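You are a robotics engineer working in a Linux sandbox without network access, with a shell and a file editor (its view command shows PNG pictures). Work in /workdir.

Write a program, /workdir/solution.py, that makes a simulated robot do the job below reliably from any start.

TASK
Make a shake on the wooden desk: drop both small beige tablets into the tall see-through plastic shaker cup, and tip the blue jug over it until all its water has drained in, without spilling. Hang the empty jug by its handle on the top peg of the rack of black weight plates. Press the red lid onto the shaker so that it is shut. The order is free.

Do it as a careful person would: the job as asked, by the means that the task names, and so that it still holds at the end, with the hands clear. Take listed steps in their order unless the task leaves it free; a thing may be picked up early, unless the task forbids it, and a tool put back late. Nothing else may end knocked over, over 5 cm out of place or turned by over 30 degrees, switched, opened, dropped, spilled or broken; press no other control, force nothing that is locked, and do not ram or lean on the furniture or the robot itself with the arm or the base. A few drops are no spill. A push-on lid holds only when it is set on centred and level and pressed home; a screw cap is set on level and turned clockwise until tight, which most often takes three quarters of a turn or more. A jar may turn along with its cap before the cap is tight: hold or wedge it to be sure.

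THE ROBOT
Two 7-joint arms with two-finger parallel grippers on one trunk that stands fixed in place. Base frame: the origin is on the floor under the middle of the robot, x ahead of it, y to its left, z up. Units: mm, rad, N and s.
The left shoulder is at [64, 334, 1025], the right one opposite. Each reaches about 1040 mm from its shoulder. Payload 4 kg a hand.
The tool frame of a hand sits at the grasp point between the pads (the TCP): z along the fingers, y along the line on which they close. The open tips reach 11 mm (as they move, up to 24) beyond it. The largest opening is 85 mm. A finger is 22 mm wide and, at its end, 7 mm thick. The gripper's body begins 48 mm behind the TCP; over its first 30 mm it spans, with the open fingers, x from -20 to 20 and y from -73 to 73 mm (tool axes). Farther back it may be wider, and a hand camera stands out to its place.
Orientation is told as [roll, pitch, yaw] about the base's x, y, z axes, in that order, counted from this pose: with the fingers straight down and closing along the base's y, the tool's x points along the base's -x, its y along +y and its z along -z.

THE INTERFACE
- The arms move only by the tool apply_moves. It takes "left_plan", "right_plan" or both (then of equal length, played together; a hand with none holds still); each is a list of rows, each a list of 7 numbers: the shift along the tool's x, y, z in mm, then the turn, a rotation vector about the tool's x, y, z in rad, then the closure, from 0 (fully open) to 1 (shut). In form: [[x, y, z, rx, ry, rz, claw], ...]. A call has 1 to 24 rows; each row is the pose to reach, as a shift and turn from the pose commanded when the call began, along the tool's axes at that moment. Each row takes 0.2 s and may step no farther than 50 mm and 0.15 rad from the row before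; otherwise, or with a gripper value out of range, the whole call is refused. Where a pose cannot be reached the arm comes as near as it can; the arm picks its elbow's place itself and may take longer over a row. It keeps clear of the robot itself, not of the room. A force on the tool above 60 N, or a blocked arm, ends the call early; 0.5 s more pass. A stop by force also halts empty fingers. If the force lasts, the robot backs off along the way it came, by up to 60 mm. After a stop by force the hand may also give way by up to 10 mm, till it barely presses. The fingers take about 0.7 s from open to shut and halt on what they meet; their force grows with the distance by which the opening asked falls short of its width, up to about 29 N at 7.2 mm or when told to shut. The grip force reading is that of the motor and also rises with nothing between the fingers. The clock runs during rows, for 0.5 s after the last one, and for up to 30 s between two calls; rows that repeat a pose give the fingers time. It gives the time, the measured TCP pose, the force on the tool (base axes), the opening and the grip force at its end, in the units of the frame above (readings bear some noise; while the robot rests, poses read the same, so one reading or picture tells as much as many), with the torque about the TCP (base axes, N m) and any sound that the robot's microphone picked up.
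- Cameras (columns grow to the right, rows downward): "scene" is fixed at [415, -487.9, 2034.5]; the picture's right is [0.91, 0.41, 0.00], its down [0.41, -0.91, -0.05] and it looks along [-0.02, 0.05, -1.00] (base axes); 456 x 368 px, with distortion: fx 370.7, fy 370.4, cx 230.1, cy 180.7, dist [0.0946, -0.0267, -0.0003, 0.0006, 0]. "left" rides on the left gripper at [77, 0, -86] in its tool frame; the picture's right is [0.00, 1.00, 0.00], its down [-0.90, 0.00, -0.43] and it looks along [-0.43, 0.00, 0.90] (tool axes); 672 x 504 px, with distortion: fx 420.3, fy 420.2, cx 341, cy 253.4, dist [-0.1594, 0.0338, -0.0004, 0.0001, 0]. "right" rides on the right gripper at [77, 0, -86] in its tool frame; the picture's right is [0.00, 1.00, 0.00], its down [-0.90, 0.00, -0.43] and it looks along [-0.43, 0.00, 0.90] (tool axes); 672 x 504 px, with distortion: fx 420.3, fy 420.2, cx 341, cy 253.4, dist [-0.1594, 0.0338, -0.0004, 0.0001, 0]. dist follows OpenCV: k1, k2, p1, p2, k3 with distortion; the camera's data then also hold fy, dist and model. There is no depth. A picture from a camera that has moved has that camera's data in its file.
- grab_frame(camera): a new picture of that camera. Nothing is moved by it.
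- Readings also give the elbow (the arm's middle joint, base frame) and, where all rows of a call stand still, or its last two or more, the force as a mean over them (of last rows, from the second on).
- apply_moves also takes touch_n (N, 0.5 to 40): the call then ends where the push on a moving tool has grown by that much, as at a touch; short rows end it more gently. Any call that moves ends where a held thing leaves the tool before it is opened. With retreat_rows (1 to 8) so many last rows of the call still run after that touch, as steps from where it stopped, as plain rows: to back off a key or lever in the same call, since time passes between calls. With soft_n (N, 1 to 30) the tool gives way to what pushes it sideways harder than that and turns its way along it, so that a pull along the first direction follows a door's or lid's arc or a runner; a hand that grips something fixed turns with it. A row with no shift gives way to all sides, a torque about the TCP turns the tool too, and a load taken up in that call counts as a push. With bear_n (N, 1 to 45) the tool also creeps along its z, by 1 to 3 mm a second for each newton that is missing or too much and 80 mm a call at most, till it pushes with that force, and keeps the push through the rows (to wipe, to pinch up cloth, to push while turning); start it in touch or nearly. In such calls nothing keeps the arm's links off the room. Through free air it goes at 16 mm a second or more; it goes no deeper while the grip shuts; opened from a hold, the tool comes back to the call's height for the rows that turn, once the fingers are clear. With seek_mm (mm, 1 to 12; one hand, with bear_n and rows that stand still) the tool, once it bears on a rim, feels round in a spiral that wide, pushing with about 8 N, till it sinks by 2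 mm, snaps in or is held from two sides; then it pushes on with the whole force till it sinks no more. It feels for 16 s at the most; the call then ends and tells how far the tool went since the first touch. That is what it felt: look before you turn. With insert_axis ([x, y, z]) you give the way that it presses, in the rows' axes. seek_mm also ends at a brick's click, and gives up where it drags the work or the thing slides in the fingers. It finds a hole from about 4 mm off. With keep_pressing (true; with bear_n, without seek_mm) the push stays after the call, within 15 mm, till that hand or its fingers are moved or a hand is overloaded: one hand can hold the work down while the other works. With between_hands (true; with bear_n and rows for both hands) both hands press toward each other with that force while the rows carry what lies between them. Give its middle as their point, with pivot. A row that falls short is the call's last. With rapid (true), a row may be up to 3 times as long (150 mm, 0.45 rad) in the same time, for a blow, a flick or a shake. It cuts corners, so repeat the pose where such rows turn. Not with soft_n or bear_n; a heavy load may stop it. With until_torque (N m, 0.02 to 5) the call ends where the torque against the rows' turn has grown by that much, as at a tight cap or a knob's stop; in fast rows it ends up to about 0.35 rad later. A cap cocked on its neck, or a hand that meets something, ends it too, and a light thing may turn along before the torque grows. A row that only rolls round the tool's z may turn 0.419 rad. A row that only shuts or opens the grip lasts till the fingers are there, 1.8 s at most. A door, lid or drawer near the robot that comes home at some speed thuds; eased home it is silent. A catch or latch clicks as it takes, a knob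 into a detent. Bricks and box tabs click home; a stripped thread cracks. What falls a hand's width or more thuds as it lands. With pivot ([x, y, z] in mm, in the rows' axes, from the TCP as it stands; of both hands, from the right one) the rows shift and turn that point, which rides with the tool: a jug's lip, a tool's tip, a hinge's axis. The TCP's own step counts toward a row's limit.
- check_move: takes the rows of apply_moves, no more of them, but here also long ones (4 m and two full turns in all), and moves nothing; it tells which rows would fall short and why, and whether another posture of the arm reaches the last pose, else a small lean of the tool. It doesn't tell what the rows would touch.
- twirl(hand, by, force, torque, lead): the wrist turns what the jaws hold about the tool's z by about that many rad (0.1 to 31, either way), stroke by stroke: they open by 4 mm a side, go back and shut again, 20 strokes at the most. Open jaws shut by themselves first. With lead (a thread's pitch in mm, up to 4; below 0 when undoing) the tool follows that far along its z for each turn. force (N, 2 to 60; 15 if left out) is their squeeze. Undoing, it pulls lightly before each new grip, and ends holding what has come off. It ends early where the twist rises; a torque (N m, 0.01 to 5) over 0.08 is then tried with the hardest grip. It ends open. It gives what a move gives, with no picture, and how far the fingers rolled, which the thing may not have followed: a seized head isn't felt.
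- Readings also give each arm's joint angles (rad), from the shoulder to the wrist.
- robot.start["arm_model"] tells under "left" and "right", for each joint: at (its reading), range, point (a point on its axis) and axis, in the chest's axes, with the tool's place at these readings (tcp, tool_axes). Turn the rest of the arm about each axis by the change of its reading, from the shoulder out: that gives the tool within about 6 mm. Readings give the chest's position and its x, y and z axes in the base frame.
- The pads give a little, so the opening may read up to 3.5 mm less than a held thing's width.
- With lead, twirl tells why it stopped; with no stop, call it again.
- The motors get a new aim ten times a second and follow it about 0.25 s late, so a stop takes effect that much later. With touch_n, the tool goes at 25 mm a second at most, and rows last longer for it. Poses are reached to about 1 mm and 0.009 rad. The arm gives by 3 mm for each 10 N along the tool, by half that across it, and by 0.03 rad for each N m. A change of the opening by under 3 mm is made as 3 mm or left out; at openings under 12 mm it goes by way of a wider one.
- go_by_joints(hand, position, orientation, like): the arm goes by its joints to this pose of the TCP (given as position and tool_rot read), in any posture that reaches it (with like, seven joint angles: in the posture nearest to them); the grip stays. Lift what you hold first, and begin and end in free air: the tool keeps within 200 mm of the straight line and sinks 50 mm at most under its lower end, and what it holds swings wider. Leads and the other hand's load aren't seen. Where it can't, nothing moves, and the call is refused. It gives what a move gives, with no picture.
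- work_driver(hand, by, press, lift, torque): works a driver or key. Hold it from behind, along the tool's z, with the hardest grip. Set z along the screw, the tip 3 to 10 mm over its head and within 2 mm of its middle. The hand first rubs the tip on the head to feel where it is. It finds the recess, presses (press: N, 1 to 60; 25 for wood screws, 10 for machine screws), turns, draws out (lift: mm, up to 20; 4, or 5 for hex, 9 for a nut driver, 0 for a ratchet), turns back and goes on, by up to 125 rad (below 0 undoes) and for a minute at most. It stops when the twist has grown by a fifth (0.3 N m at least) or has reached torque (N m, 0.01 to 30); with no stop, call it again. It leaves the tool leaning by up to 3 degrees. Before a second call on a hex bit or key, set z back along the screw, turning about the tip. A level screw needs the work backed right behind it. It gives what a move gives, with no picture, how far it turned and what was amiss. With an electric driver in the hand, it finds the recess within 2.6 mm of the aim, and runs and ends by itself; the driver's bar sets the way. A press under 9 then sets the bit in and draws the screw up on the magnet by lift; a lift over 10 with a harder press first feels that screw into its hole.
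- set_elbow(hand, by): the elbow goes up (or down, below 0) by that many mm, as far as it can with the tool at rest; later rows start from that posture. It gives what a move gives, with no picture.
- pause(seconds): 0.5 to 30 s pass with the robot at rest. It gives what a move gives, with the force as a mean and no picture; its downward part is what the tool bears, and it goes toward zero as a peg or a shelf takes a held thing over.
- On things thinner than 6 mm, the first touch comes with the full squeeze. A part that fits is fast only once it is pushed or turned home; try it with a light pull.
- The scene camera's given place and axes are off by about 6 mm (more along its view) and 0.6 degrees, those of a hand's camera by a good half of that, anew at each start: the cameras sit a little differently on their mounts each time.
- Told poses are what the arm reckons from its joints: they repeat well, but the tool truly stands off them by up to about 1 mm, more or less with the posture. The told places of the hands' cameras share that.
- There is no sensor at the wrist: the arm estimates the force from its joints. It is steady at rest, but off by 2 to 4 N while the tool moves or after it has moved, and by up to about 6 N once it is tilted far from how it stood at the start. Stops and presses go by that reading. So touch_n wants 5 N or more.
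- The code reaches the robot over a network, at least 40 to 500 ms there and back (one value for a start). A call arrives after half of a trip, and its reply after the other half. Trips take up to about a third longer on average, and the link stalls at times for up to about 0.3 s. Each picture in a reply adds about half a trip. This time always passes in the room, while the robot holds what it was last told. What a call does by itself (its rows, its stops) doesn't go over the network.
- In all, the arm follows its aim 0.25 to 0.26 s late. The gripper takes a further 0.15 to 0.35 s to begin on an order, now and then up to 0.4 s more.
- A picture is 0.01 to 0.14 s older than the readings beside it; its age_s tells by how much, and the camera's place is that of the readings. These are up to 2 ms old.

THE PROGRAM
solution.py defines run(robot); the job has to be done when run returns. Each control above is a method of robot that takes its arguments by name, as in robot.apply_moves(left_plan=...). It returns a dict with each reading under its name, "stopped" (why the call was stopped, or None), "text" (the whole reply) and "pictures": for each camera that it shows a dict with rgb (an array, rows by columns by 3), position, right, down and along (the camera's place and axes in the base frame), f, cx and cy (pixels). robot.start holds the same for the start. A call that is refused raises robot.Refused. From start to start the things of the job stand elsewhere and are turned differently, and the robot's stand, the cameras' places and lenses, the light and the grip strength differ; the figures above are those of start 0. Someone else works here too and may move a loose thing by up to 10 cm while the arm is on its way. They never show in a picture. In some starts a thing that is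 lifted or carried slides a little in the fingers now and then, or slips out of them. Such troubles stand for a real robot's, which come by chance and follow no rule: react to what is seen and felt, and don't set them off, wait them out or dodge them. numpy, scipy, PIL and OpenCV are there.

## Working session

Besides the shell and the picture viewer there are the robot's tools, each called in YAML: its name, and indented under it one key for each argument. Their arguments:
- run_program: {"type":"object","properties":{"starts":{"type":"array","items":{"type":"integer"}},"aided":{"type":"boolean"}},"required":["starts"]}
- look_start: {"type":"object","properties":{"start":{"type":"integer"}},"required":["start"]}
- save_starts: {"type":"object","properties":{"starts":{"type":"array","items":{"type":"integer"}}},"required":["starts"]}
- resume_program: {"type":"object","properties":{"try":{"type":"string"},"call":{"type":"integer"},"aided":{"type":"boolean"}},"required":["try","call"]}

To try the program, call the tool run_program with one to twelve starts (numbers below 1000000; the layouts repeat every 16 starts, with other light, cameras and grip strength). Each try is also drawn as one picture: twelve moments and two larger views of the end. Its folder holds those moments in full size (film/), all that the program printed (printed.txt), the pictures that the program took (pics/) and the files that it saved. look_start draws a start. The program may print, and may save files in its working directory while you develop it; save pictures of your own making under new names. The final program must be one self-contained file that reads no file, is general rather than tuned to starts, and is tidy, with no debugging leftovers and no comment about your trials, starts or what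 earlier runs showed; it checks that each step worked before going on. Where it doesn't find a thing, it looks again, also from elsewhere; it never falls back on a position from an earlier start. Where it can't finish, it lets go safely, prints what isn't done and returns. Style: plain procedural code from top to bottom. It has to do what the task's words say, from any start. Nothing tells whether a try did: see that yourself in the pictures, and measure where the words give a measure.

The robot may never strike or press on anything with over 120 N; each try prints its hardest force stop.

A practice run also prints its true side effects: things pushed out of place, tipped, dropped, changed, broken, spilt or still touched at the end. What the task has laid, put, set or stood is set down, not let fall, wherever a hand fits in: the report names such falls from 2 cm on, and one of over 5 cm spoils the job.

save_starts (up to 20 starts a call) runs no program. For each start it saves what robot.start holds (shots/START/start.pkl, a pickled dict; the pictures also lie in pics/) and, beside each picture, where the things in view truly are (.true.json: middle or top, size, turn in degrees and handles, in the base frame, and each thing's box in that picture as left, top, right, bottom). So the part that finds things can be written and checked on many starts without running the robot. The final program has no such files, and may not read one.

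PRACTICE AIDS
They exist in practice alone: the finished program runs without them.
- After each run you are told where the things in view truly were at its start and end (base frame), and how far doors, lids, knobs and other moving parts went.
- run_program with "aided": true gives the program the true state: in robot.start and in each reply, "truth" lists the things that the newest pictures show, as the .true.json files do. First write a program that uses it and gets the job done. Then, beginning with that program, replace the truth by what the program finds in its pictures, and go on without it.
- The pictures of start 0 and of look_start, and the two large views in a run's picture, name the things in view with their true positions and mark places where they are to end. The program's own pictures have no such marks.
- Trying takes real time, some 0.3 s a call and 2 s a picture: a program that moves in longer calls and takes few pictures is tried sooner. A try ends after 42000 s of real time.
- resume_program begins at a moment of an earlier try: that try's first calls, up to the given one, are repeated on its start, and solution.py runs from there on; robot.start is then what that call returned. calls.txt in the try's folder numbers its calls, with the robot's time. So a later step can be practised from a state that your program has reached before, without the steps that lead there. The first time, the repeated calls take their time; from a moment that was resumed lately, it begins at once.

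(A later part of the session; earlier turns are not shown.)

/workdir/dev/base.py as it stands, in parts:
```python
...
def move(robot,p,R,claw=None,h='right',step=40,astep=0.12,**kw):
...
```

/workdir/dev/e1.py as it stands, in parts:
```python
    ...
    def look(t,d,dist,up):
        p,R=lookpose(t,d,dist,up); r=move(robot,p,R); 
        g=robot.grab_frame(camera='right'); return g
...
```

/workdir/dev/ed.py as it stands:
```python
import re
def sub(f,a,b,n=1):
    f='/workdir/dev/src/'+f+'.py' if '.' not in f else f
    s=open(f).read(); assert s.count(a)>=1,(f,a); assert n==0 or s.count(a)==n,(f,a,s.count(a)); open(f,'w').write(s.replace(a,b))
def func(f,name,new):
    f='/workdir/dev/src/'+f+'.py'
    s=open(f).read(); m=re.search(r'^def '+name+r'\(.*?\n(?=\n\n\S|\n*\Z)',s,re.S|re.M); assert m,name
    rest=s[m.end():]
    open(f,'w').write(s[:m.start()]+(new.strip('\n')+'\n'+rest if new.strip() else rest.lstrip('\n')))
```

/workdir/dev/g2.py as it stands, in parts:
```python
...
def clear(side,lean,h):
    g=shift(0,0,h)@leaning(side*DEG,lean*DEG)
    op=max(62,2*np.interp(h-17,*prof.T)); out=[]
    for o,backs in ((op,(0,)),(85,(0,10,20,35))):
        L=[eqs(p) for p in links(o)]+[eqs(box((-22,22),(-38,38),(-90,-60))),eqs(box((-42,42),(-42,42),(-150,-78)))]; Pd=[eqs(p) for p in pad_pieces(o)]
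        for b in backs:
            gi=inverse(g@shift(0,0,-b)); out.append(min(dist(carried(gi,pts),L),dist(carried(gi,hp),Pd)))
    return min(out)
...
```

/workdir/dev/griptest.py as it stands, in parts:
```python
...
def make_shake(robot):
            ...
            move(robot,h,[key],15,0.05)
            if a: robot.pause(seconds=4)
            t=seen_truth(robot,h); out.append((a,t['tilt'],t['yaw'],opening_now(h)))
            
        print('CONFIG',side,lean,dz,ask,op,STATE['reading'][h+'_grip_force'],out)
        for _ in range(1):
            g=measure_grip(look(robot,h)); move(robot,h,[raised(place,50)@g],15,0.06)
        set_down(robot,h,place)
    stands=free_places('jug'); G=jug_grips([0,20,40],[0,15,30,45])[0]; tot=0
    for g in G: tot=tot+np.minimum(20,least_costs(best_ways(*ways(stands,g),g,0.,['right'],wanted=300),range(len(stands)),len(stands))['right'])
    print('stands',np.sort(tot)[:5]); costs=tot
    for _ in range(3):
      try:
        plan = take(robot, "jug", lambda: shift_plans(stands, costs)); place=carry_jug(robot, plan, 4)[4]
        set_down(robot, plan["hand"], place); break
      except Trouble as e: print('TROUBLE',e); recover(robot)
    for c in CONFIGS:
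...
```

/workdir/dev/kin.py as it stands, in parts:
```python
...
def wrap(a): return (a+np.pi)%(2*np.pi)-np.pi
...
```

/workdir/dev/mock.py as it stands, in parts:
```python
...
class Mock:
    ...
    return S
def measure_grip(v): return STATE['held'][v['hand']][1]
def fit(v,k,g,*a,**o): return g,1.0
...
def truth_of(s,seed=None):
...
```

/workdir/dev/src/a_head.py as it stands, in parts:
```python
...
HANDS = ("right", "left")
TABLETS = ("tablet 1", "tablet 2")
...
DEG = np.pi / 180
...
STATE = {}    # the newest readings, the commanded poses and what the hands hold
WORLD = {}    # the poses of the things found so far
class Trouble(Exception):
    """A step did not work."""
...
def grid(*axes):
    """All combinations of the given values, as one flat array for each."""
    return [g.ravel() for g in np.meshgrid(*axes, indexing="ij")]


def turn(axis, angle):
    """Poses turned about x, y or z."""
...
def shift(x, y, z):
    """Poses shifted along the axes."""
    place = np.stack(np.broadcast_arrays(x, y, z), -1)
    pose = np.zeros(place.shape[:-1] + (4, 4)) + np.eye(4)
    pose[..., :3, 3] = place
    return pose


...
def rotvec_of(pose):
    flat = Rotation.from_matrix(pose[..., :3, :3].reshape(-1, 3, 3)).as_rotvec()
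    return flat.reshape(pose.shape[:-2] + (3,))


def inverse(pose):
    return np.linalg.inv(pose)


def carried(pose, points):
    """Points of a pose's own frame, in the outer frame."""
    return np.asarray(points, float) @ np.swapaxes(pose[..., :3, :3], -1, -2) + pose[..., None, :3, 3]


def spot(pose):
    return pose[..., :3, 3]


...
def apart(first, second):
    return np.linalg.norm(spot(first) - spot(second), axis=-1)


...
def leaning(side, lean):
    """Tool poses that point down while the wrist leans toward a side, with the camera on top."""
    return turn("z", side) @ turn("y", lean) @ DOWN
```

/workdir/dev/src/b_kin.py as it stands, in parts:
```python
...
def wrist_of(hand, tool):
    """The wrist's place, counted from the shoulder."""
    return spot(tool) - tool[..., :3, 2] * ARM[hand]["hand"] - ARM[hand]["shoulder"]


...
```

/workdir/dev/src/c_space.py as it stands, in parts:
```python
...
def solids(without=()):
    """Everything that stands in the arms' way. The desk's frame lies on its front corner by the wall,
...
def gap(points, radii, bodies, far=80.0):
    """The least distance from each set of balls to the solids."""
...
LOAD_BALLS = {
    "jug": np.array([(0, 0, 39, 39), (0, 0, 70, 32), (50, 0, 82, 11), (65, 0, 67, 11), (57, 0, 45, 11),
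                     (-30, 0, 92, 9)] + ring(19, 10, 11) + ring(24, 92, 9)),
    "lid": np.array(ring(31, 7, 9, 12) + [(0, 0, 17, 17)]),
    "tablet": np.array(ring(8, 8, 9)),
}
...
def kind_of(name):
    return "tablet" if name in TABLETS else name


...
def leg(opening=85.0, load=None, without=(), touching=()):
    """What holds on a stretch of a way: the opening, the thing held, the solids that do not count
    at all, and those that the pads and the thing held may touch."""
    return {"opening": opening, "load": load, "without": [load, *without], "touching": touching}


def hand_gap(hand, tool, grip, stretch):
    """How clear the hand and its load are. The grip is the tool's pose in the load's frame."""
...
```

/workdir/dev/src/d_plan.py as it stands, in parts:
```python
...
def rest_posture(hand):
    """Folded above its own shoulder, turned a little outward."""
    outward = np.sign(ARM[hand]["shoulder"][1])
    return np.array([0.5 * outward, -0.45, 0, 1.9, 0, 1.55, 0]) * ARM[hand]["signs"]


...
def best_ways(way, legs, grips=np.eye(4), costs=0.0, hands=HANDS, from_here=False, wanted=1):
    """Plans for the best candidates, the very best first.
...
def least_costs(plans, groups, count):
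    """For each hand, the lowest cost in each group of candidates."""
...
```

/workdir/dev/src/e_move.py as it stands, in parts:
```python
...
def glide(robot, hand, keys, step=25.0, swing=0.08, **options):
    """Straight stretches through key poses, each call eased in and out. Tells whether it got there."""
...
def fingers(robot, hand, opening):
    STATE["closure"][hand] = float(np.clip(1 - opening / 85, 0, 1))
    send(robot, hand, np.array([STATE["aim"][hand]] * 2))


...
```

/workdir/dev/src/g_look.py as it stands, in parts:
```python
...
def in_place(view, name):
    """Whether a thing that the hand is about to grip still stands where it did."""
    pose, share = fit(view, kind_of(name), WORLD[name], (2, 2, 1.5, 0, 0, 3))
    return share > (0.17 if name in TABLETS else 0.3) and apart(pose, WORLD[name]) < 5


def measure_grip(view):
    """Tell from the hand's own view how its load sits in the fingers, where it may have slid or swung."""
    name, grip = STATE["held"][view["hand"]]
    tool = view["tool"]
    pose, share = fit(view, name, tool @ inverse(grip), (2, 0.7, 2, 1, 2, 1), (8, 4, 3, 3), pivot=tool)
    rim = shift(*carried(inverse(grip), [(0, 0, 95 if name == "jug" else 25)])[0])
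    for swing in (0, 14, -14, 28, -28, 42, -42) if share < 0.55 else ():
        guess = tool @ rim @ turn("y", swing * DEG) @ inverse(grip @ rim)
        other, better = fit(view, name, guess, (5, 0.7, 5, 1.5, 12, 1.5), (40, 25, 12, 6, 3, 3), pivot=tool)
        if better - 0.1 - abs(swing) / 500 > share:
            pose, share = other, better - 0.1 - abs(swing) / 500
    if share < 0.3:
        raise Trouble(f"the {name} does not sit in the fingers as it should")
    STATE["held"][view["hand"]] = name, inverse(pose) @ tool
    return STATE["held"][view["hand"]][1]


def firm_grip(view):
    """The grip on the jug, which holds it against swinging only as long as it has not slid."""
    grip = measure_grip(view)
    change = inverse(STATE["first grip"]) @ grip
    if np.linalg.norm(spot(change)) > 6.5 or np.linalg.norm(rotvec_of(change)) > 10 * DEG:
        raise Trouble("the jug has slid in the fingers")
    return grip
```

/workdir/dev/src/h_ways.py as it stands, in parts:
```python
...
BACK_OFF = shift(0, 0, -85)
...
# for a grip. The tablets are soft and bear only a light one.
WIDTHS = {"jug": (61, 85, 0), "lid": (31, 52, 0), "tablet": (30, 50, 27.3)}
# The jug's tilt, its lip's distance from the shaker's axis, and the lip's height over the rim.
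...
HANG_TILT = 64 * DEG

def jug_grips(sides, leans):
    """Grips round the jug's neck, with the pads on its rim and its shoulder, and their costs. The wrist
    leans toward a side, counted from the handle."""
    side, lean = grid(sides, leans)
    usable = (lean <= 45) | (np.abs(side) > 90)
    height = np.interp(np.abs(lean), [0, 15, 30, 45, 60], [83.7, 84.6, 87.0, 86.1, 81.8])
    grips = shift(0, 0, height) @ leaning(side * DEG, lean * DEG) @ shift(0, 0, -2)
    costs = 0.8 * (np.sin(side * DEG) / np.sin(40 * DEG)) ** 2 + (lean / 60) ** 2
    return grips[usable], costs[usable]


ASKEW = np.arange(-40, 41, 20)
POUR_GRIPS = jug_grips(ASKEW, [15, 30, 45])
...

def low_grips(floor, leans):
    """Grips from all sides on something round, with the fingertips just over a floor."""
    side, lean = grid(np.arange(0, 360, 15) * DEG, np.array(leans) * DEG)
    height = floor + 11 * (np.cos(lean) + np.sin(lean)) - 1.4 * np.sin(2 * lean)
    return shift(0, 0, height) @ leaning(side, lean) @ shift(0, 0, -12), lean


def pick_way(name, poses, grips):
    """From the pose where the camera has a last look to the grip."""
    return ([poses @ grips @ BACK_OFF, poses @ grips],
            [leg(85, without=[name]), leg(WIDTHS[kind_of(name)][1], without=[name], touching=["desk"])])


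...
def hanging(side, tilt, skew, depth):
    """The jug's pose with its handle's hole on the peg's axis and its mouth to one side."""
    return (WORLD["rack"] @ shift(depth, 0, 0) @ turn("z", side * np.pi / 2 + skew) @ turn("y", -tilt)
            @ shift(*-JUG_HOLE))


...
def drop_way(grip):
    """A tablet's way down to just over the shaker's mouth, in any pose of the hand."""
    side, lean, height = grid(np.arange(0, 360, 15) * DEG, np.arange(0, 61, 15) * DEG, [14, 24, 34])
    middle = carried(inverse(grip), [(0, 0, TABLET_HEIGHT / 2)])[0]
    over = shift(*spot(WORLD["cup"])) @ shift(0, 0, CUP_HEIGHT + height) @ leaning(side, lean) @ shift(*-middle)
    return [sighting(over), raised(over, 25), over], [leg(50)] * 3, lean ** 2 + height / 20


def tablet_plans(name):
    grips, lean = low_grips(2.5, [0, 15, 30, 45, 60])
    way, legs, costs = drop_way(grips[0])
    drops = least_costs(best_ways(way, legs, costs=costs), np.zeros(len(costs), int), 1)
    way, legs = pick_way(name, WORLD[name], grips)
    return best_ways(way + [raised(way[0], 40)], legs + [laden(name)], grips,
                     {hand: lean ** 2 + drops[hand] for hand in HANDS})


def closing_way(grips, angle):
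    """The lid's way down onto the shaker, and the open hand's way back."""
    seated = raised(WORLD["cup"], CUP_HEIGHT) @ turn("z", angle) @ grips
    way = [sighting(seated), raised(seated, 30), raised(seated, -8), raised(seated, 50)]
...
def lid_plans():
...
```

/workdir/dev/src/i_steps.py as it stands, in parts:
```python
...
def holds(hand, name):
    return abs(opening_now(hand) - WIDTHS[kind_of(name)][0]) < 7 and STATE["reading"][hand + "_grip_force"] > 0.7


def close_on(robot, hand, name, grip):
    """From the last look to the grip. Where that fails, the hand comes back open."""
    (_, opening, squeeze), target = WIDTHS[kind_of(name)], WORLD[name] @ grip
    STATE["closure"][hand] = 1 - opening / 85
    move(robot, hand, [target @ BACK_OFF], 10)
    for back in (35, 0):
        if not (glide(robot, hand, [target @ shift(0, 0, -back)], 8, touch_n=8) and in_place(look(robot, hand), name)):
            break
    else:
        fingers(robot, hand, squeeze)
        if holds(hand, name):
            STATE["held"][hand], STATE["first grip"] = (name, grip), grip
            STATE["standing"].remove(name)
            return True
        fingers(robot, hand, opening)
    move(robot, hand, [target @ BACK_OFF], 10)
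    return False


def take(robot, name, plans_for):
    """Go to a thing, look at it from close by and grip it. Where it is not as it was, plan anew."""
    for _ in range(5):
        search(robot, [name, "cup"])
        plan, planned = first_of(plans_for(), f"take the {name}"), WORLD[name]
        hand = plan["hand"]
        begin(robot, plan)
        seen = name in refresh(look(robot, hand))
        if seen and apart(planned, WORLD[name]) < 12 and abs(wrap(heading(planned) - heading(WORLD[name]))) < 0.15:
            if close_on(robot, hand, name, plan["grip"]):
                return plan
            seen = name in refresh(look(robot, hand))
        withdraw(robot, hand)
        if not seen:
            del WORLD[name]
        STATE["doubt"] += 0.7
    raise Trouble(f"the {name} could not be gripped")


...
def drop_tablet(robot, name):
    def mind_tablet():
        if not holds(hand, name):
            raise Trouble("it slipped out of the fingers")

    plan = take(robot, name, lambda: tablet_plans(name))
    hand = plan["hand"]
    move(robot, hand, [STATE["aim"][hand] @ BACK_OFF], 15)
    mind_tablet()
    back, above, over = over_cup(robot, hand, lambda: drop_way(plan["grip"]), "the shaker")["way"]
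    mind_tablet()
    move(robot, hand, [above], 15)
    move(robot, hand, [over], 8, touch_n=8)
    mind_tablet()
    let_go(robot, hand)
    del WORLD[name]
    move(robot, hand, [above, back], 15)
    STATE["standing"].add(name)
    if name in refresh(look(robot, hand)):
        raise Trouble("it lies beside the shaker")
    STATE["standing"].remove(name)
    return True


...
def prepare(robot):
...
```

```bash
cd /workdir; cat > /tmp/e.py <<'E'
exec(open('/workdir/dev/ed.py').read())
func('h_ways','jug_grips','''
def jug_grips(sides, leans):
    """Grips from above, and their costs. The fingertips reach down the jug's shoulder, near to its centre
    of weight, so that it does not swing. The wrist leans toward a side, counted from the handle; where
    handle or spout then come near a finger's links, the grip is a little higher."""
    side, lean = grid(np.array(sides) * DEG, np.array(leans) * DEG)
    askew = np.abs(np.sin(side) * np.sin(lean))
    usable = (askew < 0.44) & ((lean < 50 * DEG) | (np.cos(side) < 0))
    grips = shift(0, 0, 71 + 30 * np.maximum(askew - 0.2, 0)) @ leaning(side, lean)
    return grips[usable], (1.2 * np.sin(side) ** 2 + 3 * askew ** 2 + 0.5 * lean ** 2)[usable]
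''')
sub('h_ways','ASKEW = np.arange(-40, 41, 20)','ASKEW = np.array([-40, -30, -15, 0, 15, 30, 40])')
sub('h_ways','"jug": (61, 85, 0)','"jug": (66, 85, 0)')
sub('i_steps','WIDTHS[kind_of(name)][0]) < 7','WIDTHS[kind_of(name)][0]) < 8')
func('g_look','measure_grip','''
def measure_grip(view):
    """Tell from the hand's own view how its load sits in the fingers. Where it is not as it was, it is
    sought where its weight would take it: slid down, and swung toward upright."""
    name, grip = STATE["held"][view["hand"]]
    tool = view["tool"]
    pose, share = fit(view, name, tool @ inverse(grip), (2, 0.7, 2, 1, 2, 1), (8, 4, 3, 3), pivot=tool)
    up = tool[2, :3] * [1, 0, 1]
    upright = wrap(np.arctan2(up[0], up[2]) - np.arctan2(grip[2, 0], grip[2, 2]))
    swings = np.linspace(0, upright, int(abs(upright) / (14 * DEG)) + 1)
    for slide, swing in itertools.product((0, 14, 28), swings) if share < 0.55 else ():
        guess = tool @ turn("y", swing) @ shift(*-slide * grip[2, :3] * [1, 0, 1]) @ inverse(grip)
        other, better = fit(view, name, guess, (5, 0.7, 5, 1.5, 12, 1.5), (40, 25, 12, 6, 3, 3), pivot=tool)
        better -= 0.1 + abs(swing) / 10
        if better > share:
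            pose, share = other, better
        if share > 0.6:
            break
    if share < 0.3:
        raise Trouble(f"the {name} does not sit in the fingers as it should")
    STATE["held"][view["hand"]] = name, inverse(pose) @ tool
    return STATE["held"][view["hand"]][1]
''')
func('g_look','firm_grip','''
def firm_grip(view):
    """The grip on the load, which must not have slid since the way was planned."""
    grip = measure_grip(view)
    change = inverse(STATE["planned grip"]) @ grip
    if np.linalg.norm(spot(change)) > 6.5 or np.linalg.norm(rotvec_of(change)) > 10 * DEG:
        raise Trouble(f"the {STATE['held'][view['hand']][0]} has slid in the fingers")
    return grip
''')
sub('i_steps','STATE["first grip"]','STATE["planned grip"]')
E
python3 /tmp/e.py
cat > dev/g3.py <<'E'
exec(open('/workdir/dev/mock.py').read().split("if __name__")[0])
"""coverage of tablet/lid grips for moved things"""
rng=np.random.default_rng(1); bad=[]; n=0
for s in map(int,sys.argv[2:]):
    d,W=truth_of(s); prepare(Mock(d)); STATE['reading']=dict(STATE['reading'],**{h+'_joint angles':rest_posture(h) for h in HANDS})
    for k in range(12):
        WORLD.clear(); WORLD.update(W); WORLD.pop('jug'); name=sys.argv[1] if sys.argv[1]!='tablet' else TABLETS[k%2]
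        who=name if k%4<3 else 'cup'
        for _ in range(200):
            a=rng.uniform(0,6.28); r=rng.uniform(40,100); P=shift(r*np.cos(a),r*np.sin(a),0)@W[who]; B=LOAD_BALLS.get(kind_of(who),np.array([(0,0,37,37.)])); L=spot(inverse(W['desk'])@P)
            if gap(carried(P,B[:,:3]),B[:,3],solids([who,'desk']))>15 and L[1]<-25 and L[0]<-20: WORLD[who]=P; break
        if name=='lid': [WORLD.pop(t) for t in TABLETS]
        t=time.time(); p=lid_plans() if name=='lid' else tablet_plans(name); n+=1
        if not p: print(s,who,'no plan',spot(inverse(W['desk'])@WORLD[name])[:2].round(),'cup',spot(inverse(W['desk'])@WORLD['cup'])[:2].round(),'d %.0f'%apart(WORLD[name],WORLD['cup']),'%.1fs'%(time.time()-t),flush=True)
print(n)
E
(OMP_NUM_THREADS=1 python3 dev/g3.py tablet 0 1 2 3 4 5 6 7 > /tmp/o1 2>&1 &  OMP_NUM_THREADS=1 python3 dev/g3.py tablet 8 9 10 11 12 13 14 15 > /tmp/o2 2>&1; wait); cat /tmp/o1 /tmp/o2
```

```text
0 tablet 1 no plan [-408.  -52.] cup [-508.  -54.] d 100 0.1s
0 tablet 2 no plan [-140.  -64.] cup [-508.  -54.] d 368 0.2s
0 tablet 1 no plan [-408.  -52.] cup [-508.  -54.] d 100 0.2s
0 cup no plan [-140.  -64.] cup [-508.  -54.] d 368 0.1s
0 tablet 1 no plan [-408.  -52.] cup [-508.  -54.] d 100 0.1s
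0 tablet 2 no plan [-140.  -64.] cup [-508.  -54.] d 368 0.2s
0 tablet 1 no plan [-408.  -52.] cup [-508.  -54.] d 100 0.1s
0 cup no plan [-140.  -64.] cup [-508.  -54.] d 368 0.1s
0 tablet 1 no plan [-408.  -52.] cup [-508.  -54.] d 100 0.1s
0 tablet 2 no plan [-140.  -64.] cup [-508.  -54.] d 368 0.1s
0 tablet 1 no plan [-408.  -52.] cup [-508.  -54.] d 100 0.1s
0 cup no plan [-140.  -64.] cup [-508.  -54.] d 368 0.1s
1 tablet 1 no plan [-387. -111.] cup [-490.  -56.] d 117 0.1s
1 tablet 2 no plan [ -68. -110.] cup [-490.  -56.] d 425 0.1s
1 tablet 1 no plan [-387. -111.] cup [-490.  -56.] d 117 0.1s
1 cup no plan [ -68. -110.] cup [-490.  -56.] d 425 0.1s
1 tablet 1 no plan [-387. -111.] cup [-490.  -56.] d 117 0.1s
1 tablet 2 no plan [ -68. -110.] cup [-490.  -56.] d 425 0.1s
1 tablet 1 no plan [-387. -111.] cup [-490.  -56.] d 117 0.1s
1 cup no plan [ -68. -110.] cup [-490.  -56.] d 425 0.1s
1 tablet 1 no plan [-387. -111.] cup [-490.  -56.] d 117 0.1s
1 tablet 2 no plan [ -68. -110.] cup [-490.  -56.] d 425 0.1s
1 tablet 1 no plan [-387. -111.] cup [-490.  -56.] d 117 0.1s
1 cup no plan [ -68. -110.] cup [-490.  -56.] d 425 0.1s
2 tablet 1 no plan [-424.  -30.] cup [-534.  -71.] d 117 0.1s
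2 tablet 2 no plan [-150.  -99.] cup [-534.  -71.] d 385 0.1s
2 tablet 1 no plan [-424.  -30.] cup [-534.  -71.] d 117 0.1s
2 cup no plan [-150.  -99.] cup [-534.  -71.] d 385 0.1s
2 tablet 1 no plan [-424.  -30.] cup [-534.  -71.] d 117 0.1s
2 tablet 2 no plan [-150.  -99.] cup [-534.  -71.] d 385 0.1s
2 tablet 1 no plan [-424.  -30.] cup [-534.  -71.] d 117 0.1s
2 cup no plan [-150.  -99.] cup [-534.  -71.] d 385 0.1s
2 tablet 1 no plan [-424.  -30.] cup [-534.  -71.] d 117 0.1s
2 tablet 2 no plan [-150.  -99.] cup [-534.  -71.] d 385 0.1s
2 tablet 1 no plan [-424.  -30.] cup [-534.  -71.] d 117 0.1s
2 cup no plan [-150.  -99.] cup [-534.  -71.] d 385 0.1s
3 tablet 1 no plan [-410. -135.] cup [-556.  -60.] d 164 0.1s
3 tablet 2 no plan [-208. -150.] cup [-556.  -60.] d 359 0.1s
3 tablet 1 no plan [-410. -135.] cup [-556.  -60.] d 164 0.1s
3 cup no plan [-208. -150.] cup [-556.  -60.] d 359 0.1s
3 tablet 1 no plan [-410. -135.] cup [-556.  -60.] d 164 0.1s
3 tablet 2 no plan [-208. -150.] cup [-556.  -60.] d 359 0.1s
3 tablet 1 no plan [-410. -135.] cup [-556.  -60.] d 164 0.1s
3 cup no plan [-208. -150.] cup [-556.  -60.] d 359 0.1s
3 tablet 1 no plan [-410. -135.] cup [-556.  -60.] d 164 0.1s
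3 tablet 2 no plan [-208. -150.] cup [-556.  -60.] d 359 0.1s
3 tablet 1 no plan [-410. -135.] cup [-556.  -60.] d 164 0.1s
3 cup no plan [-208. -150.] cup [-556.  -60.] d 359 0.2s
4 tablet 1 no plan [-424. -115.] cup [-523.  -58.] d 114 0.2s
4 tablet 2 no plan [-22. -87.] cup [-523.  -58.] d 502 0.2s
4 tablet 1 no plan [-424. -115.] cup [-523.  -58.] d 114 0.5s
4 cup no plan [-22. -87.] cup [-523.  -58.] d 502 0.2s
4 tablet 1 no plan [-424. -115.] cup [-523.  -58.] d 114 0.4s
4 tablet 2 no plan [-22. -87.] cup [-523.  -58.] d 502 0.2s
4 tablet 1 no plan [-424. -115.] cup [-523.  -58.] d 114 0.3s
4 cup no plan [-22. -87.] cup [-523.  -58.] d 502 0.2s
4 tablet 1 no plan [-424. -115.] cup [-523.  -58.] d 114 0.2s
4 tablet 2 no plan [-22. -87.] cup [-523.  -58.] d 502 0.2s
4 tablet 1 no plan [-424. -115.] cup [-523.  -58.] d 114 0.4s
4 cup no plan [-22. -87.] cup [-523.  -58.] d 502 0.2s
5 tablet 1 no plan [-277. -111.] cup [-408. -112.] d 132 0.2s
5 tablet 2 no plan [-195. -130.] cup [-408. -112.] d 214 0.2s
5 tablet 1 no plan [-277. -111.] cup [-408. -112.] d 132 0.2s
5 cup no plan [-195. -130.] cup [-408. -112.] d 214 0.2s
5 tablet 1 no plan [-277. -111.] cup [-408. -112.] d 132 0.2s
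5 tablet 2 no plan [-195. -130.] cup [-408. -112.] d 214 0.3s
5 tablet 1 no plan [-277. -111.] cup [-408. -112.] d 132 0.2s
5 cup no plan [-195. -130.] cup [-408. -112.] d 214 0.2s
5 tablet 1 no plan [-277. -111.] cup [-408. -112.] d 132 0.2s
5 tablet 2 no plan [-195. -130.] cup [-408. -112.] d 214 0.2s
5 tablet 1 no plan [-277. -111.] cup [-408. -112.] d 132 0.3s
5 cup no plan [-195. -130.] cup [-408. -112.] d 214 0.3s
6 tablet 1 no plan [-517. -140.] cup [-512.  -55.] d 84 0.3s
6 tablet 2 no plan [-177. -154.] cup [-512.  -55.] d 349 0.3s
6 tablet 1 no plan [-517. -140.] cup [-512.  -55.] d 84 0.4s
6 cup no plan [-177. -154.] cup [-512.  -55.] d 349 0.3s
6 tablet 1 no plan [-517. -140.] cup [-512.  -55.] d 84 0.3s
6 tablet 2 no plan [-177. -154.] cup [-512.  -55.] d 349 0.3s
6 tablet 1 no plan [-517. -140.] cup [-512.  -55.] d 84 0.3s
6 cup no plan [-177. -154.] cup [-512.  -55.] d 349 0.5s
6 tablet 1 no plan [-517. -140.] cup [-512.  -55.] d 84 0.2s
6 tablet 2 no plan [-177. -154.] cup [-512.  -55.] d 349 0.2s
6 tablet 1 no plan [-517. -140.] cup [-512.  -55.] d 84 0.3s
6 cup no plan [-177. -154.] cup [-512.  -55.] d 349 0.3s
7 tablet 1 no plan [-418. -114.] cup [-503. -102.] d 86 0.2s
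7 tablet 2 no plan [-42. -27.] cup [-503. -102.] d 467 0.2s
7 tablet 1 no plan [-418. -114.] cup [-503. -102.] d 86 0.2s
7 cup no plan [-42. -27.] cup [-503. -102.] d 467 0.2s
7 tablet 1 no plan [-418. -114.] cup [-503. -102.] d 86 0.2s
7 tablet 2 no plan [-42. -27.] cup [-503. -102.] d 467 0.2s
7 tablet 1 no plan [-418. -114.] cup [-503. -102.] d 86 0.2s
7 cup no plan [-42. -27.] cup [-503. -102.] d 467 0.2s
7 tablet 1 no plan [-418. -114.] cup [-503. -102.] d 86 0.2s
7 tablet 2 no plan [-42. -27.] cup [-503. -102.] d 467 0.2s
7 tablet 1 no plan [-418. -114.] cup [-503. -102.] d 86 0.2s
7 cup no plan [-42. -27.] cup [-503. -102.] d 467 0.2s
96
8 tablet 1 no plan [-381. -112.] cup [-477. -115.] d 96 0.1s
8 tablet 2 no plan [-57. -16.] cup [-477. -115.] d 432 0.2s
8 tablet 1 no plan [-381. -112.] cup [-477. -115.] d 96 0.1s
8 cup no plan [-57. -16.] cup [-477. -115.] d 432 0.3s
8 tablet 1 no plan [-381. -112.] cup [-477. -115.] d 96 0.1s
8 tablet 2 no plan [-57. -16.] cup [-477. -115.] d 432 0.1s
8 tablet 1 no plan [-381. -112.] cup [-477. -115.] d 96 0.1s
8 cup no plan [-57. -16.] cup [-477. -115.] d 432 0.1s
8 tablet 1 no plan [-381. -112.] cup [-477. -115.] d 96 0.1s
8 tablet 2 no plan [-57. -16.] cup [-477. -115.] d 432 0.1s
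8 tablet 1 no plan [-381. -112.] cup [-477. -115.] d 96 0.1s
8 cup no plan [-57. -16.] cup [-477. -115.] d 432 0.1s
9 tablet 1 no plan [-432.  -23.] cup [-448. -107.] d 86 0.1s
9 tablet 2 no plan [-138. -117.] cup [-448. -107.] d 310 0.1s
9 tablet 1 no plan [-432.  -23.] cup [-448. -107.] d 86 0.1s
9 cup no plan [-138. -117.] cup [-448. -107.] d 310 0.1s
9 tablet 1 no plan [-432.  -23.] cup [-448. -107.] d 86 0.1s
9 tablet 2 no plan [-138. -117.] cup [-448. -107.] d 310 0.1s
9 tablet 1 no plan [-432.  -23.] cup [-448. -107.] d 86 0.1s
9 cup no plan [-138. -117.] cup [-448. -107.] d 310 0.1s
9 tablet 1 no plan [-432.  -23.] cup [-448. -107.] d 86 0.1s
9 tablet 2 no plan [-138. -117.] cup [-448. -107.] d 310 0.1s
9 tablet 1 no plan [-432.  -23.] cup [-448. -107.] d 86 0.1s
9 cup no plan [-138. -117.] cup [-448. -107.] d 310 0.1s
10 tablet 1 no plan [-395.  -63.] cup [-493.  -72.] d 98 0.1s
10 tablet 2 no plan [-77. -63.] cup [-493.  -72.] d 416 0.1s
10 tablet 1 no plan [-395.  -63.] cup [-493.  -72.] d 98 0.1s
10 cup no plan [-77. -63.] cup [-493.  -72.] d 416 0.1s
10 tablet 1 no plan [-395.  -63.] cup [-493.  -72.] d 98 0.1s
10 tablet 2 no plan [-77. -63.] cup [-493.  -72.] d 416 0.1s
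10 tablet 1 no plan [-395.  -63.] cup [-493.  -72.] d 98 0.1s
10 cup no plan [-77. -63.] cup [-493.  -72.] d 416 0.1s
10 tablet 1 no plan [-395.  -63.] cup [-493.  -72.] d 98 0.1s
10 tablet 2 no plan [-77. -63.] cup [-493.  -72.] d 416 0.1s
10 tablet 1 no plan [-395.  -63.] cup [-493.  -72.] d 98 0.1s
10 cup no plan [-77. -63.] cup [-493.  -72.] d 416 0.1s
11 tablet 1 no plan [-478.  -30.] cup [-570.  -75.] d 102 0.2s
11 tablet 2 no plan [-118.  -65.] cup [-570.  -75.] d 452 0.3s
11 tablet 1 no plan [-478.  -30.] cup [-570.  -75.] d 102 0.2s
11 cup no plan [-118.  -65.] cup [-570.  -75.] d 452 0.2s
11 tablet 1 no plan [-478.  -30.] cup [-570.  -75.] d 102 0.2s
11 tablet 2 no plan [-118.  -65.] cup [-570.  -75.] d 452 0.2s
11 tablet 1 no plan [-478.  -30.] cup [-570.  -75.] d 102 0.2s
11 cup no plan [-118.  -65.] cup [-570.  -75.] d 452 0.2s
11 tablet 1 no plan [-478.  -30.] cup [-570.  -75.] d 102 0.2s
11 tablet 2 no plan [-118.  -65.] cup [-570.  -75.] d 452 0.2s
11 tablet 1 no plan [-478.  -30.] cup [-570.  -75.] d 102 0.2s
11 cup no plan [-118.  -65.] cup [-570.  -75.] d 452 0.2s
12 tablet 1 no plan [-452.  -29.] cup [-535.  -52.] d 86 0.3s
12 tablet 2 no plan [-58. -17.] cup [-535.  -52.] d 478 0.2s
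12 tablet 1 no plan [-452.  -29.] cup [-535.  -52.] d 86 0.3s
12 cup no plan [-58. -17.] cup [-535.  -52.] d 478 0.2s
12 tablet 1 no plan [-452.  -29.] cup [-535.  -52.] d 86 0.3s
12 tablet 2 no plan [-58. -17.] cup [-535.  -52.] d 478 0.2s
12 tablet 1 no plan [-452.  -29.] cup [-535.  -52.] d 86 0.3s
12 cup no plan [-58. -17.] cup [-535.  -52.] d 478 0.2s
12 tablet 1 no plan [-452.  -29.] cup [-535.  -52.] d 86 0.2s
12 tablet 2 no plan [-58. -17.] cup [-535.  -52.] d 478 0.2s
12 tablet 1 no plan [-452.  -29.] cup [-535.  -52.] d 86 0.3s
12 cup no plan [-58. -17.] cup [-535.  -52.] d 478 0.3s
13 tablet 1 no plan [-407.  -27.] cup [-513.  -82.] d 120 0.2s
13 tablet 2 no plan [-55. -82.] cup [-513.  -82.] d 458 0.2s
13 tablet 1 no plan [-407.  -27.] cup [-513.  -82.] d 120 0.2s
13 cup no plan [-55. -82.] cup [-513.  -82.] d 458 0.2s
13 tablet 1 no plan [-407.  -27.] cup [-513.  -82.] d 120 0.2s
13 tablet 2 no plan [-55. -82.] cup [-513.  -82.] d 458 0.2s
13 tablet 1 no plan [-407.  -27.] cup [-513.  -82.] d 120 0.2s
13 cup no plan [-55. -82.] cup [-513.  -82.] d 458 0.2s
13 tablet 1 no plan [-407.  -27.] cup [-513.  -82.] d 120 0.2s
13 tablet 2 no plan [-55. -82.] cup [-513.  -82.] d 458 0.2s
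13 tablet 1 no plan [-407.  -27.] cup [-513.  -82.] d 120 0.2s
13 cup no plan [-55. -82.] cup [-513.  -82.] d 458 0.2s
14 tablet 1 no plan [-415. -108.] cup [-524.  -71.] d 116 0.2s
14 tablet 2 no plan [-240.  -29.] cup [-524.  -71.] d 287 0.2s
14 tablet 1 no plan [-415. -108.] cup [-524.  -71.] d 116 0.2s
14 cup no plan [-240.  -29.] cup [-524.  -71.] d 287 0.3s
14 tablet 1 no plan [-415. -108.] cup [-524.  -71.] d 116 0.2s
14 tablet 2 no plan [-240.  -29.] cup [-524.  -71.] d 287 0.2s
14 tablet 1 no plan [-415. -108.] cup [-524.  -71.] d 116 0.2s
14 cup no plan [-240.  -29.] cup [-524.  -71.] d 287 0.2s
14 tablet 1 no plan [-415. -108.] cup [-524.  -71.] d 116 0.2s
14 tablet 2 no plan [-240.  -29.] cup [-524.  -71.] d 287 0.2s
14 tablet 1 no plan [-415. -108.] cup [-524.  -71.] d 116 0.2s
14 cup no plan [-240.  -29.] cup [-524.  -71.] d 287 0.2s
15 tablet 1 no plan [-437. -133.] cup [-553. -122.] d 117 0.3s
15 tablet 2 no plan [-198. -104.] cup [-553. -122.] d 355 0.1s
15 tablet 1 no plan [-437. -133.] cup [-553. -122.] d 117 0.1s
15 cup no plan [-198. -104.] cup [-553. -122.] d 355 0.1s
15 tablet 1 no plan [-437. -133.] cup [-553. -122.] d 117 0.1s
15 tablet 2 no plan [-198. -104.] cup [-553. -122.] d 355 0.1s
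15 tablet 1 no plan [-437. -133.] cup [-553. -122.] d 117 0.1s
15 cup no plan [-198. -104.] cup [-553. -122.] d 355 0.1s
15 tablet 1 no plan [-437. -133.] cup [-553. -122.] d 117 0.1s
15 tablet 2 no plan [-198. -104.] cup [-553. -122.] d 355 0.1s
15 tablet 1 no plan [-437. -133.] cup [-553. -122.] d 117 0.1s
15 cup no plan [-198. -104.] cup [-553. -122.] d 355 0.2s
96
```

```bash
cd /workdir; sed -i "s/WORLD.pop('jug');/WORLD['jug']=hanging(1,HANG_TILT,0,40);/; s/range(12)/range(16)/" dev/g3.py
cat > dev/cov.sh <<'E'
(OMP_NUM_THREADS=1 python3 dev/g3.py $1 0 1 2 3 4 5 6 7 > /tmp/o1 2>&1 &  OMP_NUM_THREADS=1 python3 dev/g3.py $1 8 9 10 11 12 13 14 15 > /tmp/o2 2>&1; wait); cat /tmp/o1 /tmp/o2 | grep -c "no plan"; cat /tmp/o1 /tmp/o2 | head -${2:-30}
E
sh dev/cov.sh tablet 45
```

```text
15
6 tablet 1 no plan [-451. -119.] cup [-512.  -55.] d 88 0.3s
6 tablet 1 no plan [-452. -125.] cup [-512.  -55.] d 92 0.3s
6 tablet 2 no plan [ -79. -156.] cup [-512.  -55.] d 445 0.3s
6 tablet 1 no plan [-455. -109.] cup [-512.  -55.] d 78 0.3s
6 tablet 1 no plan [-444. -134.] cup [-512.  -55.] d 104 0.2s
6 cup no plan [-177. -154.] cup [-428.  -38.] d 277 0.3s
128
11 tablet 2 no plan [-22. -84.] cup [-570.  -75.] d 548 0.2s
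12 tablet 1 no plan [-489. -111.] cup [-535.  -52.] d 75 0.3s
12 tablet 1 no plan [-478. -114.] cup [-535.  -52.] d 84 0.3s
12 tablet 2 no plan [-35. -93.] cup [-535.  -52.] d 502 0.3s
13 tablet 2 no plan [ -47. -127.] cup [-513.  -82.] d 469 0.2s
13 tablet 2 no plan [-110. -161.] cup [-513.  -82.] d 411 0.2s
14 tablet 1 no plan [-452.  -79.] cup [-524.  -71.] d 73 0.2s
14 tablet 1 no plan [-471. -149.] cup [-524.  -71.] d 95 0.2s
15 tablet 1 no plan [-492. -163.] cup [-553. -122.] d 74 0.1s
128
```

```bash
cd /workdir; cat > /tmp/e.py <<'E'
exec(open('/workdir/dev/ed.py').read())
func('h_ways','low_grips','''
def low_grips(floor, leans):
    """Grips from all sides on something round, with the fingertips just over a floor, and their leans.
    With a lean below zero the camera is underneath."""
    side, lean = grid(np.arange(0, 360, 10) * DEG, np.array(leans) * DEG)
    slant = np.abs(lean)
    height = floor + 11 * (np.cos(slant) + np.sin(slant)) - 1.4 * np.sin(2 * slant)
    return shift(0, 0, height) @ leaning(side, lean) @ shift(0, 0, -12), lean
''')
sub('h_ways','low_grips(2.5, [0, 15, 30, 45, 60])','low_grips(2.5, np.arange(-40, 71, 10))')
sub('h_ways','{hand: lean ** 2 + drops[hand] for hand in HANDS}','{hand: lean ** 2 + (lean < 0) + drops[hand] for hand in HANDS}')
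E
python3 /tmp/e.py; sh dev/cov.sh tablet 20;  sh dev/cov.sh lid 30
```

```text
13
6 tablet 1 no plan [-451. -119.] cup [-512.  -55.] d 88 0.2s
6 tablet 1 no plan [-452. -125.] cup [-512.  -55.] d 92 0.2s
6 tablet 2 no plan [ -79. -156.] cup [-512.  -55.] d 445 0.4s
6 tablet 1 no plan [-455. -109.] cup [-512.  -55.] d 78 0.2s
6 tablet 1 no plan [-444. -134.] cup [-512.  -55.] d 104 0.7s
128
11 tablet 2 no plan [-22. -84.] cup [-570.  -75.] d 548 0.2s
12 tablet 1 no plan [-489. -111.] cup [-535.  -52.] d 75 0.3s
12 tablet 1 no plan [-478. -114.] cup [-535.  -52.] d 84 0.3s
12 tablet 2 no plan [-35. -93.] cup [-535.  -52.] d 502 0.3s
13 tablet 2 no plan [ -47. -127.] cup [-513.  -82.] d 469 0.2s
13 tablet 2 no plan [-110. -161.] cup [-513.  -82.] d 411 0.2s
14 tablet 1 no plan [-452.  -79.] cup [-524.  -71.] d 73 0.2s
14 tablet 1 no plan [-471. -149.] cup [-524.  -71.] d 95 0.3s
128
0
128
128
```

```bash
cd /workdir; cat > dev/g4.py <<'E'
exec(open('/workdir/dev/mock.py').read().split("if __name__")[0])
for s,x,y in [(11,-507,-121),(6,-451,-119),(6,-452,-125),(6,-79,-156),(6,-455,-109),(6,-444,-134),(11,-22,-84),(12,-489,-111),(12,-478,-114),(12,-35,-93),(13,-47,-127),(13,-110,-161),(14,-452,-79),(14,-471,-149)]:
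    d,W=truth_of(s); prepare(Mock(d)); STATE['reading']=dict(STATE['reading'],**{h+'_joint angles':rest_posture(h) for h in HANDS})
    WORLD.update(W); WORLD['jug']=hanging(1,HANG_TILT,0,40); n='tablet 1'; WORLD.pop('tablet 2'); WORLD[n]=W['desk']@shift(x,y,0)
    G,lean=low_grips(2.5,np.arange(-40,81,5)); way,legs=pick_way(n,WORLD[n],G); o=[]
    for h in HANDS:
        sp=np.linalg.norm(wrist_of(h,way[1]),axis=-1); g1=hand_gap(h,way[1],G,legs[1]); g0=hand_gap(h,way[0],G,legs[0]); g0b=hand_gap(h,way[0],G,legs[1])
        ok=sp<729
        if ok.any():
            i=np.argmax(np.where(ok,np.minimum(g1,g0),-99)); o.append('%s minspan %.0f best gap %.0f/%.0f/%.0f lean %.0f span %.0f'%(h,sp.min(),g1[i],g0[i],g0b[i],lean[i]/DEG,sp[i]))
        else: o.append('%s minspan %.0f'%(h,sp.min()))
    print(s,x,y,len(tablet_plans(n)),o)
E
OMP_NUM_THREADS=1 python3 dev/g4.py
```

```text
11 -507 -121 0 ['right minspan 386 best gap 5/29/27 lean -10 span 718', 'left minspan 609 best gap 0/44/46 lean 65 span 721']
6 -451 -119 0 ['right minspan 427 best gap 5/6/8 lean 0 span 717', 'left minspan 612 best gap -7/26/29 lean 70 span 694']
6 -452 -125 0 ['right minspan 429 best gap 8/12/14 lean 0 span 720', 'left minspan 617 best gap -7/22/27 lean 70 span 699']
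6 -79 -156 0 ['right minspan 753', 'left minspan 751']
6 -455 -109 0 ['right minspan 418 best gap 1/8/8 lean -5 span 725', 'left minspan 602 best gap -2/36/40 lean 70 span 727']
6 -444 -134 0 ['right minspan 441 best gap 13/11/14 lean 5 span 707', 'left minspan 627 best gap -0/24/32 lean 65 span 713']
11 -22 -84 0 ['right minspan 774', 'left minspan 717 best gap 1/30/40 lean 70 span 720']
12 -489 -111 0 ['right minspan 432 best gap -5/2/2 lean -35 span 728', 'left minspan 605 best gap -13/-5/2 lean 45 span 728']
12 -478 -114 0 ['right minspan 442 best gap -4/15/15 lean 45 span 706', 'left minspan 609 best gap -11/23/26 lean 70 span 698']
12 -35 -93 0 ['right minspan 810', 'left minspan 743']
13 -47 -127 0 ['right minspan 724 best gap -1/28/28 lean 70 span 727', 'left minspan 718 best gap 9/44/51 lean 65 span 728']
13 -110 -161 0 ['right minspan 683 best gap 1/44/45 lean 65 span 720', 'left minspan 722 best gap -1/33/33 lean 70 span 725']
14 -452 -79 0 ['right minspan 394 best gap 10/41/38 lean -20 span 725', 'left minspan 617 best gap 1/36/40 lean 70 span 728']
14 -471 -149 0 ['right minspan 428 best gap 8/19/20 lean 0 span 718', 'left minspan 684 best gap -13/-6/4 lean 65 span 722']
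```

```bash
cd /workdir; cat > /tmp/e.py <<'E'
exec(open('/workdir/dev/ed.py').read())
func('h_ways','pick_way','''
def pick_way(name, poses, grips, back=BACK_OFF):
    """From the pose where the camera has a last look to the grip."""
    return ([poses @ grips @ back, poses @ grips],
            [leg(85, without=[name]), leg(WIDTHS[kind_of(name)][1], without=[name], touching=["desk"])])
''')
func('h_ways','tablet_plans','''
def tablet_plans(name):
    """Ways to take up a tablet with a hand that also reaches over the shaker. At the end of its reach the
    hand comes from less far back."""
    grips, lean = low_grips(2.5, np.arange(-40, 71, 5))
    way, legs, costs = drop_way(grips[0])
    drops = least_costs(best_ways(way, legs, costs=costs), np.zeros(len(costs), int), 1)
    g, back = grid(range(len(grips)), [85, 45])
    costs = lean[g] ** 2 + (lean[g] < 0) + 4 * (back < 85)
    return best_ways(*pick_way(name, WORLD[name], grips[g], shift(0, 0, -back)), grips[g],
                     {hand: costs + drops[hand] for hand in HANDS})
''')
func('i_steps','close_on','''
def close_on(robot, name, plan):
    """From the last look to the grip. Where that fails, the hand comes back open."""
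    hand, grip, (_, opening, squeeze) = plan["hand"], plan["grip"], WIDTHS[kind_of(name)]
    start, target = WORLD[name] @ grip @ inverse(plan["way"][1]) @ plan["way"][:2]
    STATE["closure"][hand] = 1 - opening / 85
    move(robot, hand, [start], 10)
    for back in (35, 0):
        if not (glide(robot, hand, [target @ shift(0, 0, -back)], 8, touch_n=8) and in_place(look(robot, hand), name)):
            break
    else:
        fingers(robot, hand, squeeze)
        if holds(hand, name):
            STATE["held"][hand], STATE["planned grip"] = (name, grip), grip
            STATE["standing"].remove(name)
            return True
        fingers(robot, hand, opening)
    move(robot, hand, [start], 10)
    return False
''')
sub('i_steps','close_on(robot, hand, name, plan["grip"])','close_on(robot, name, plan)')
sub('i_steps','''    move(robot, hand, [STATE["aim"][hand] @ BACK_OFF], 15)
    mind_tablet()''','''    move(robot, hand, [STATE["aim"][hand] @ inverse(plan["way"][1]) @ plan["way"][0]], 15)
    mind_tablet()''')
E
python3 /tmp/e.py; OMP_NUM_THREADS=1 python3 dev/g4.py | cut -c1-100
```

```text
11 -507 -121 1 ['right minspan 386 best gap 5/29/27 lean -10 span 718', 'left minspan 609 best gap 0
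6 -451 -119 1 ['right minspan 427 best gap 5/6/8 lean 0 span 717', 'left minspan 612 best gap -7/26/
6 -452 -125 1 ['right minspan 429 best gap 8/12/14 lean 0 span 720', 'left minspan 617 best gap -7/2
6 -79 -156 0 ['right minspan 753', 'left minspan 751']
6 -455 -109 0 ['right minspan 418 best gap 1/8/8 lean -5 span 725', 'left minspan 602 best gap -2/36
6 -444 -134 1 ['right minspan 441 best gap 13/11/14 lean 5 span 707', 'left minspan 627 best gap -0/
11 -22 -84 0 ['right minspan 774', 'left minspan 717 best gap 1/30/40 lean 70 span 720']
12 -489 -111 0 ['right minspan 432 best gap -5/2/2 lean -35 span 728', 'left minspan 605 best gap -1
12 -478 -114 0 ['right minspan 442 best gap -4/15/15 lean 45 span 706', 'left minspan 609 best gap -
12 -35 -93 0 ['right minspan 810', 'left minspan 743']
13 -47 -127 1 ['right minspan 724 best gap -1/28/28 lean 70 span 727', 'left minspan 718 best gap 9/
13 -110 -161 0 ['right minspan 683 best gap 1/44/45 lean 65 span 720', 'left minspan 722 best gap -1
14 -452 -79 1 ['right minspan 394 best gap 10/41/38 lean -20 span 725', 'left minspan 617 best gap 1
14 -471 -149 1 ['right minspan 428 best gap 8/19/20 lean 0 span 718', 'left minspan 684 best gap -13
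```

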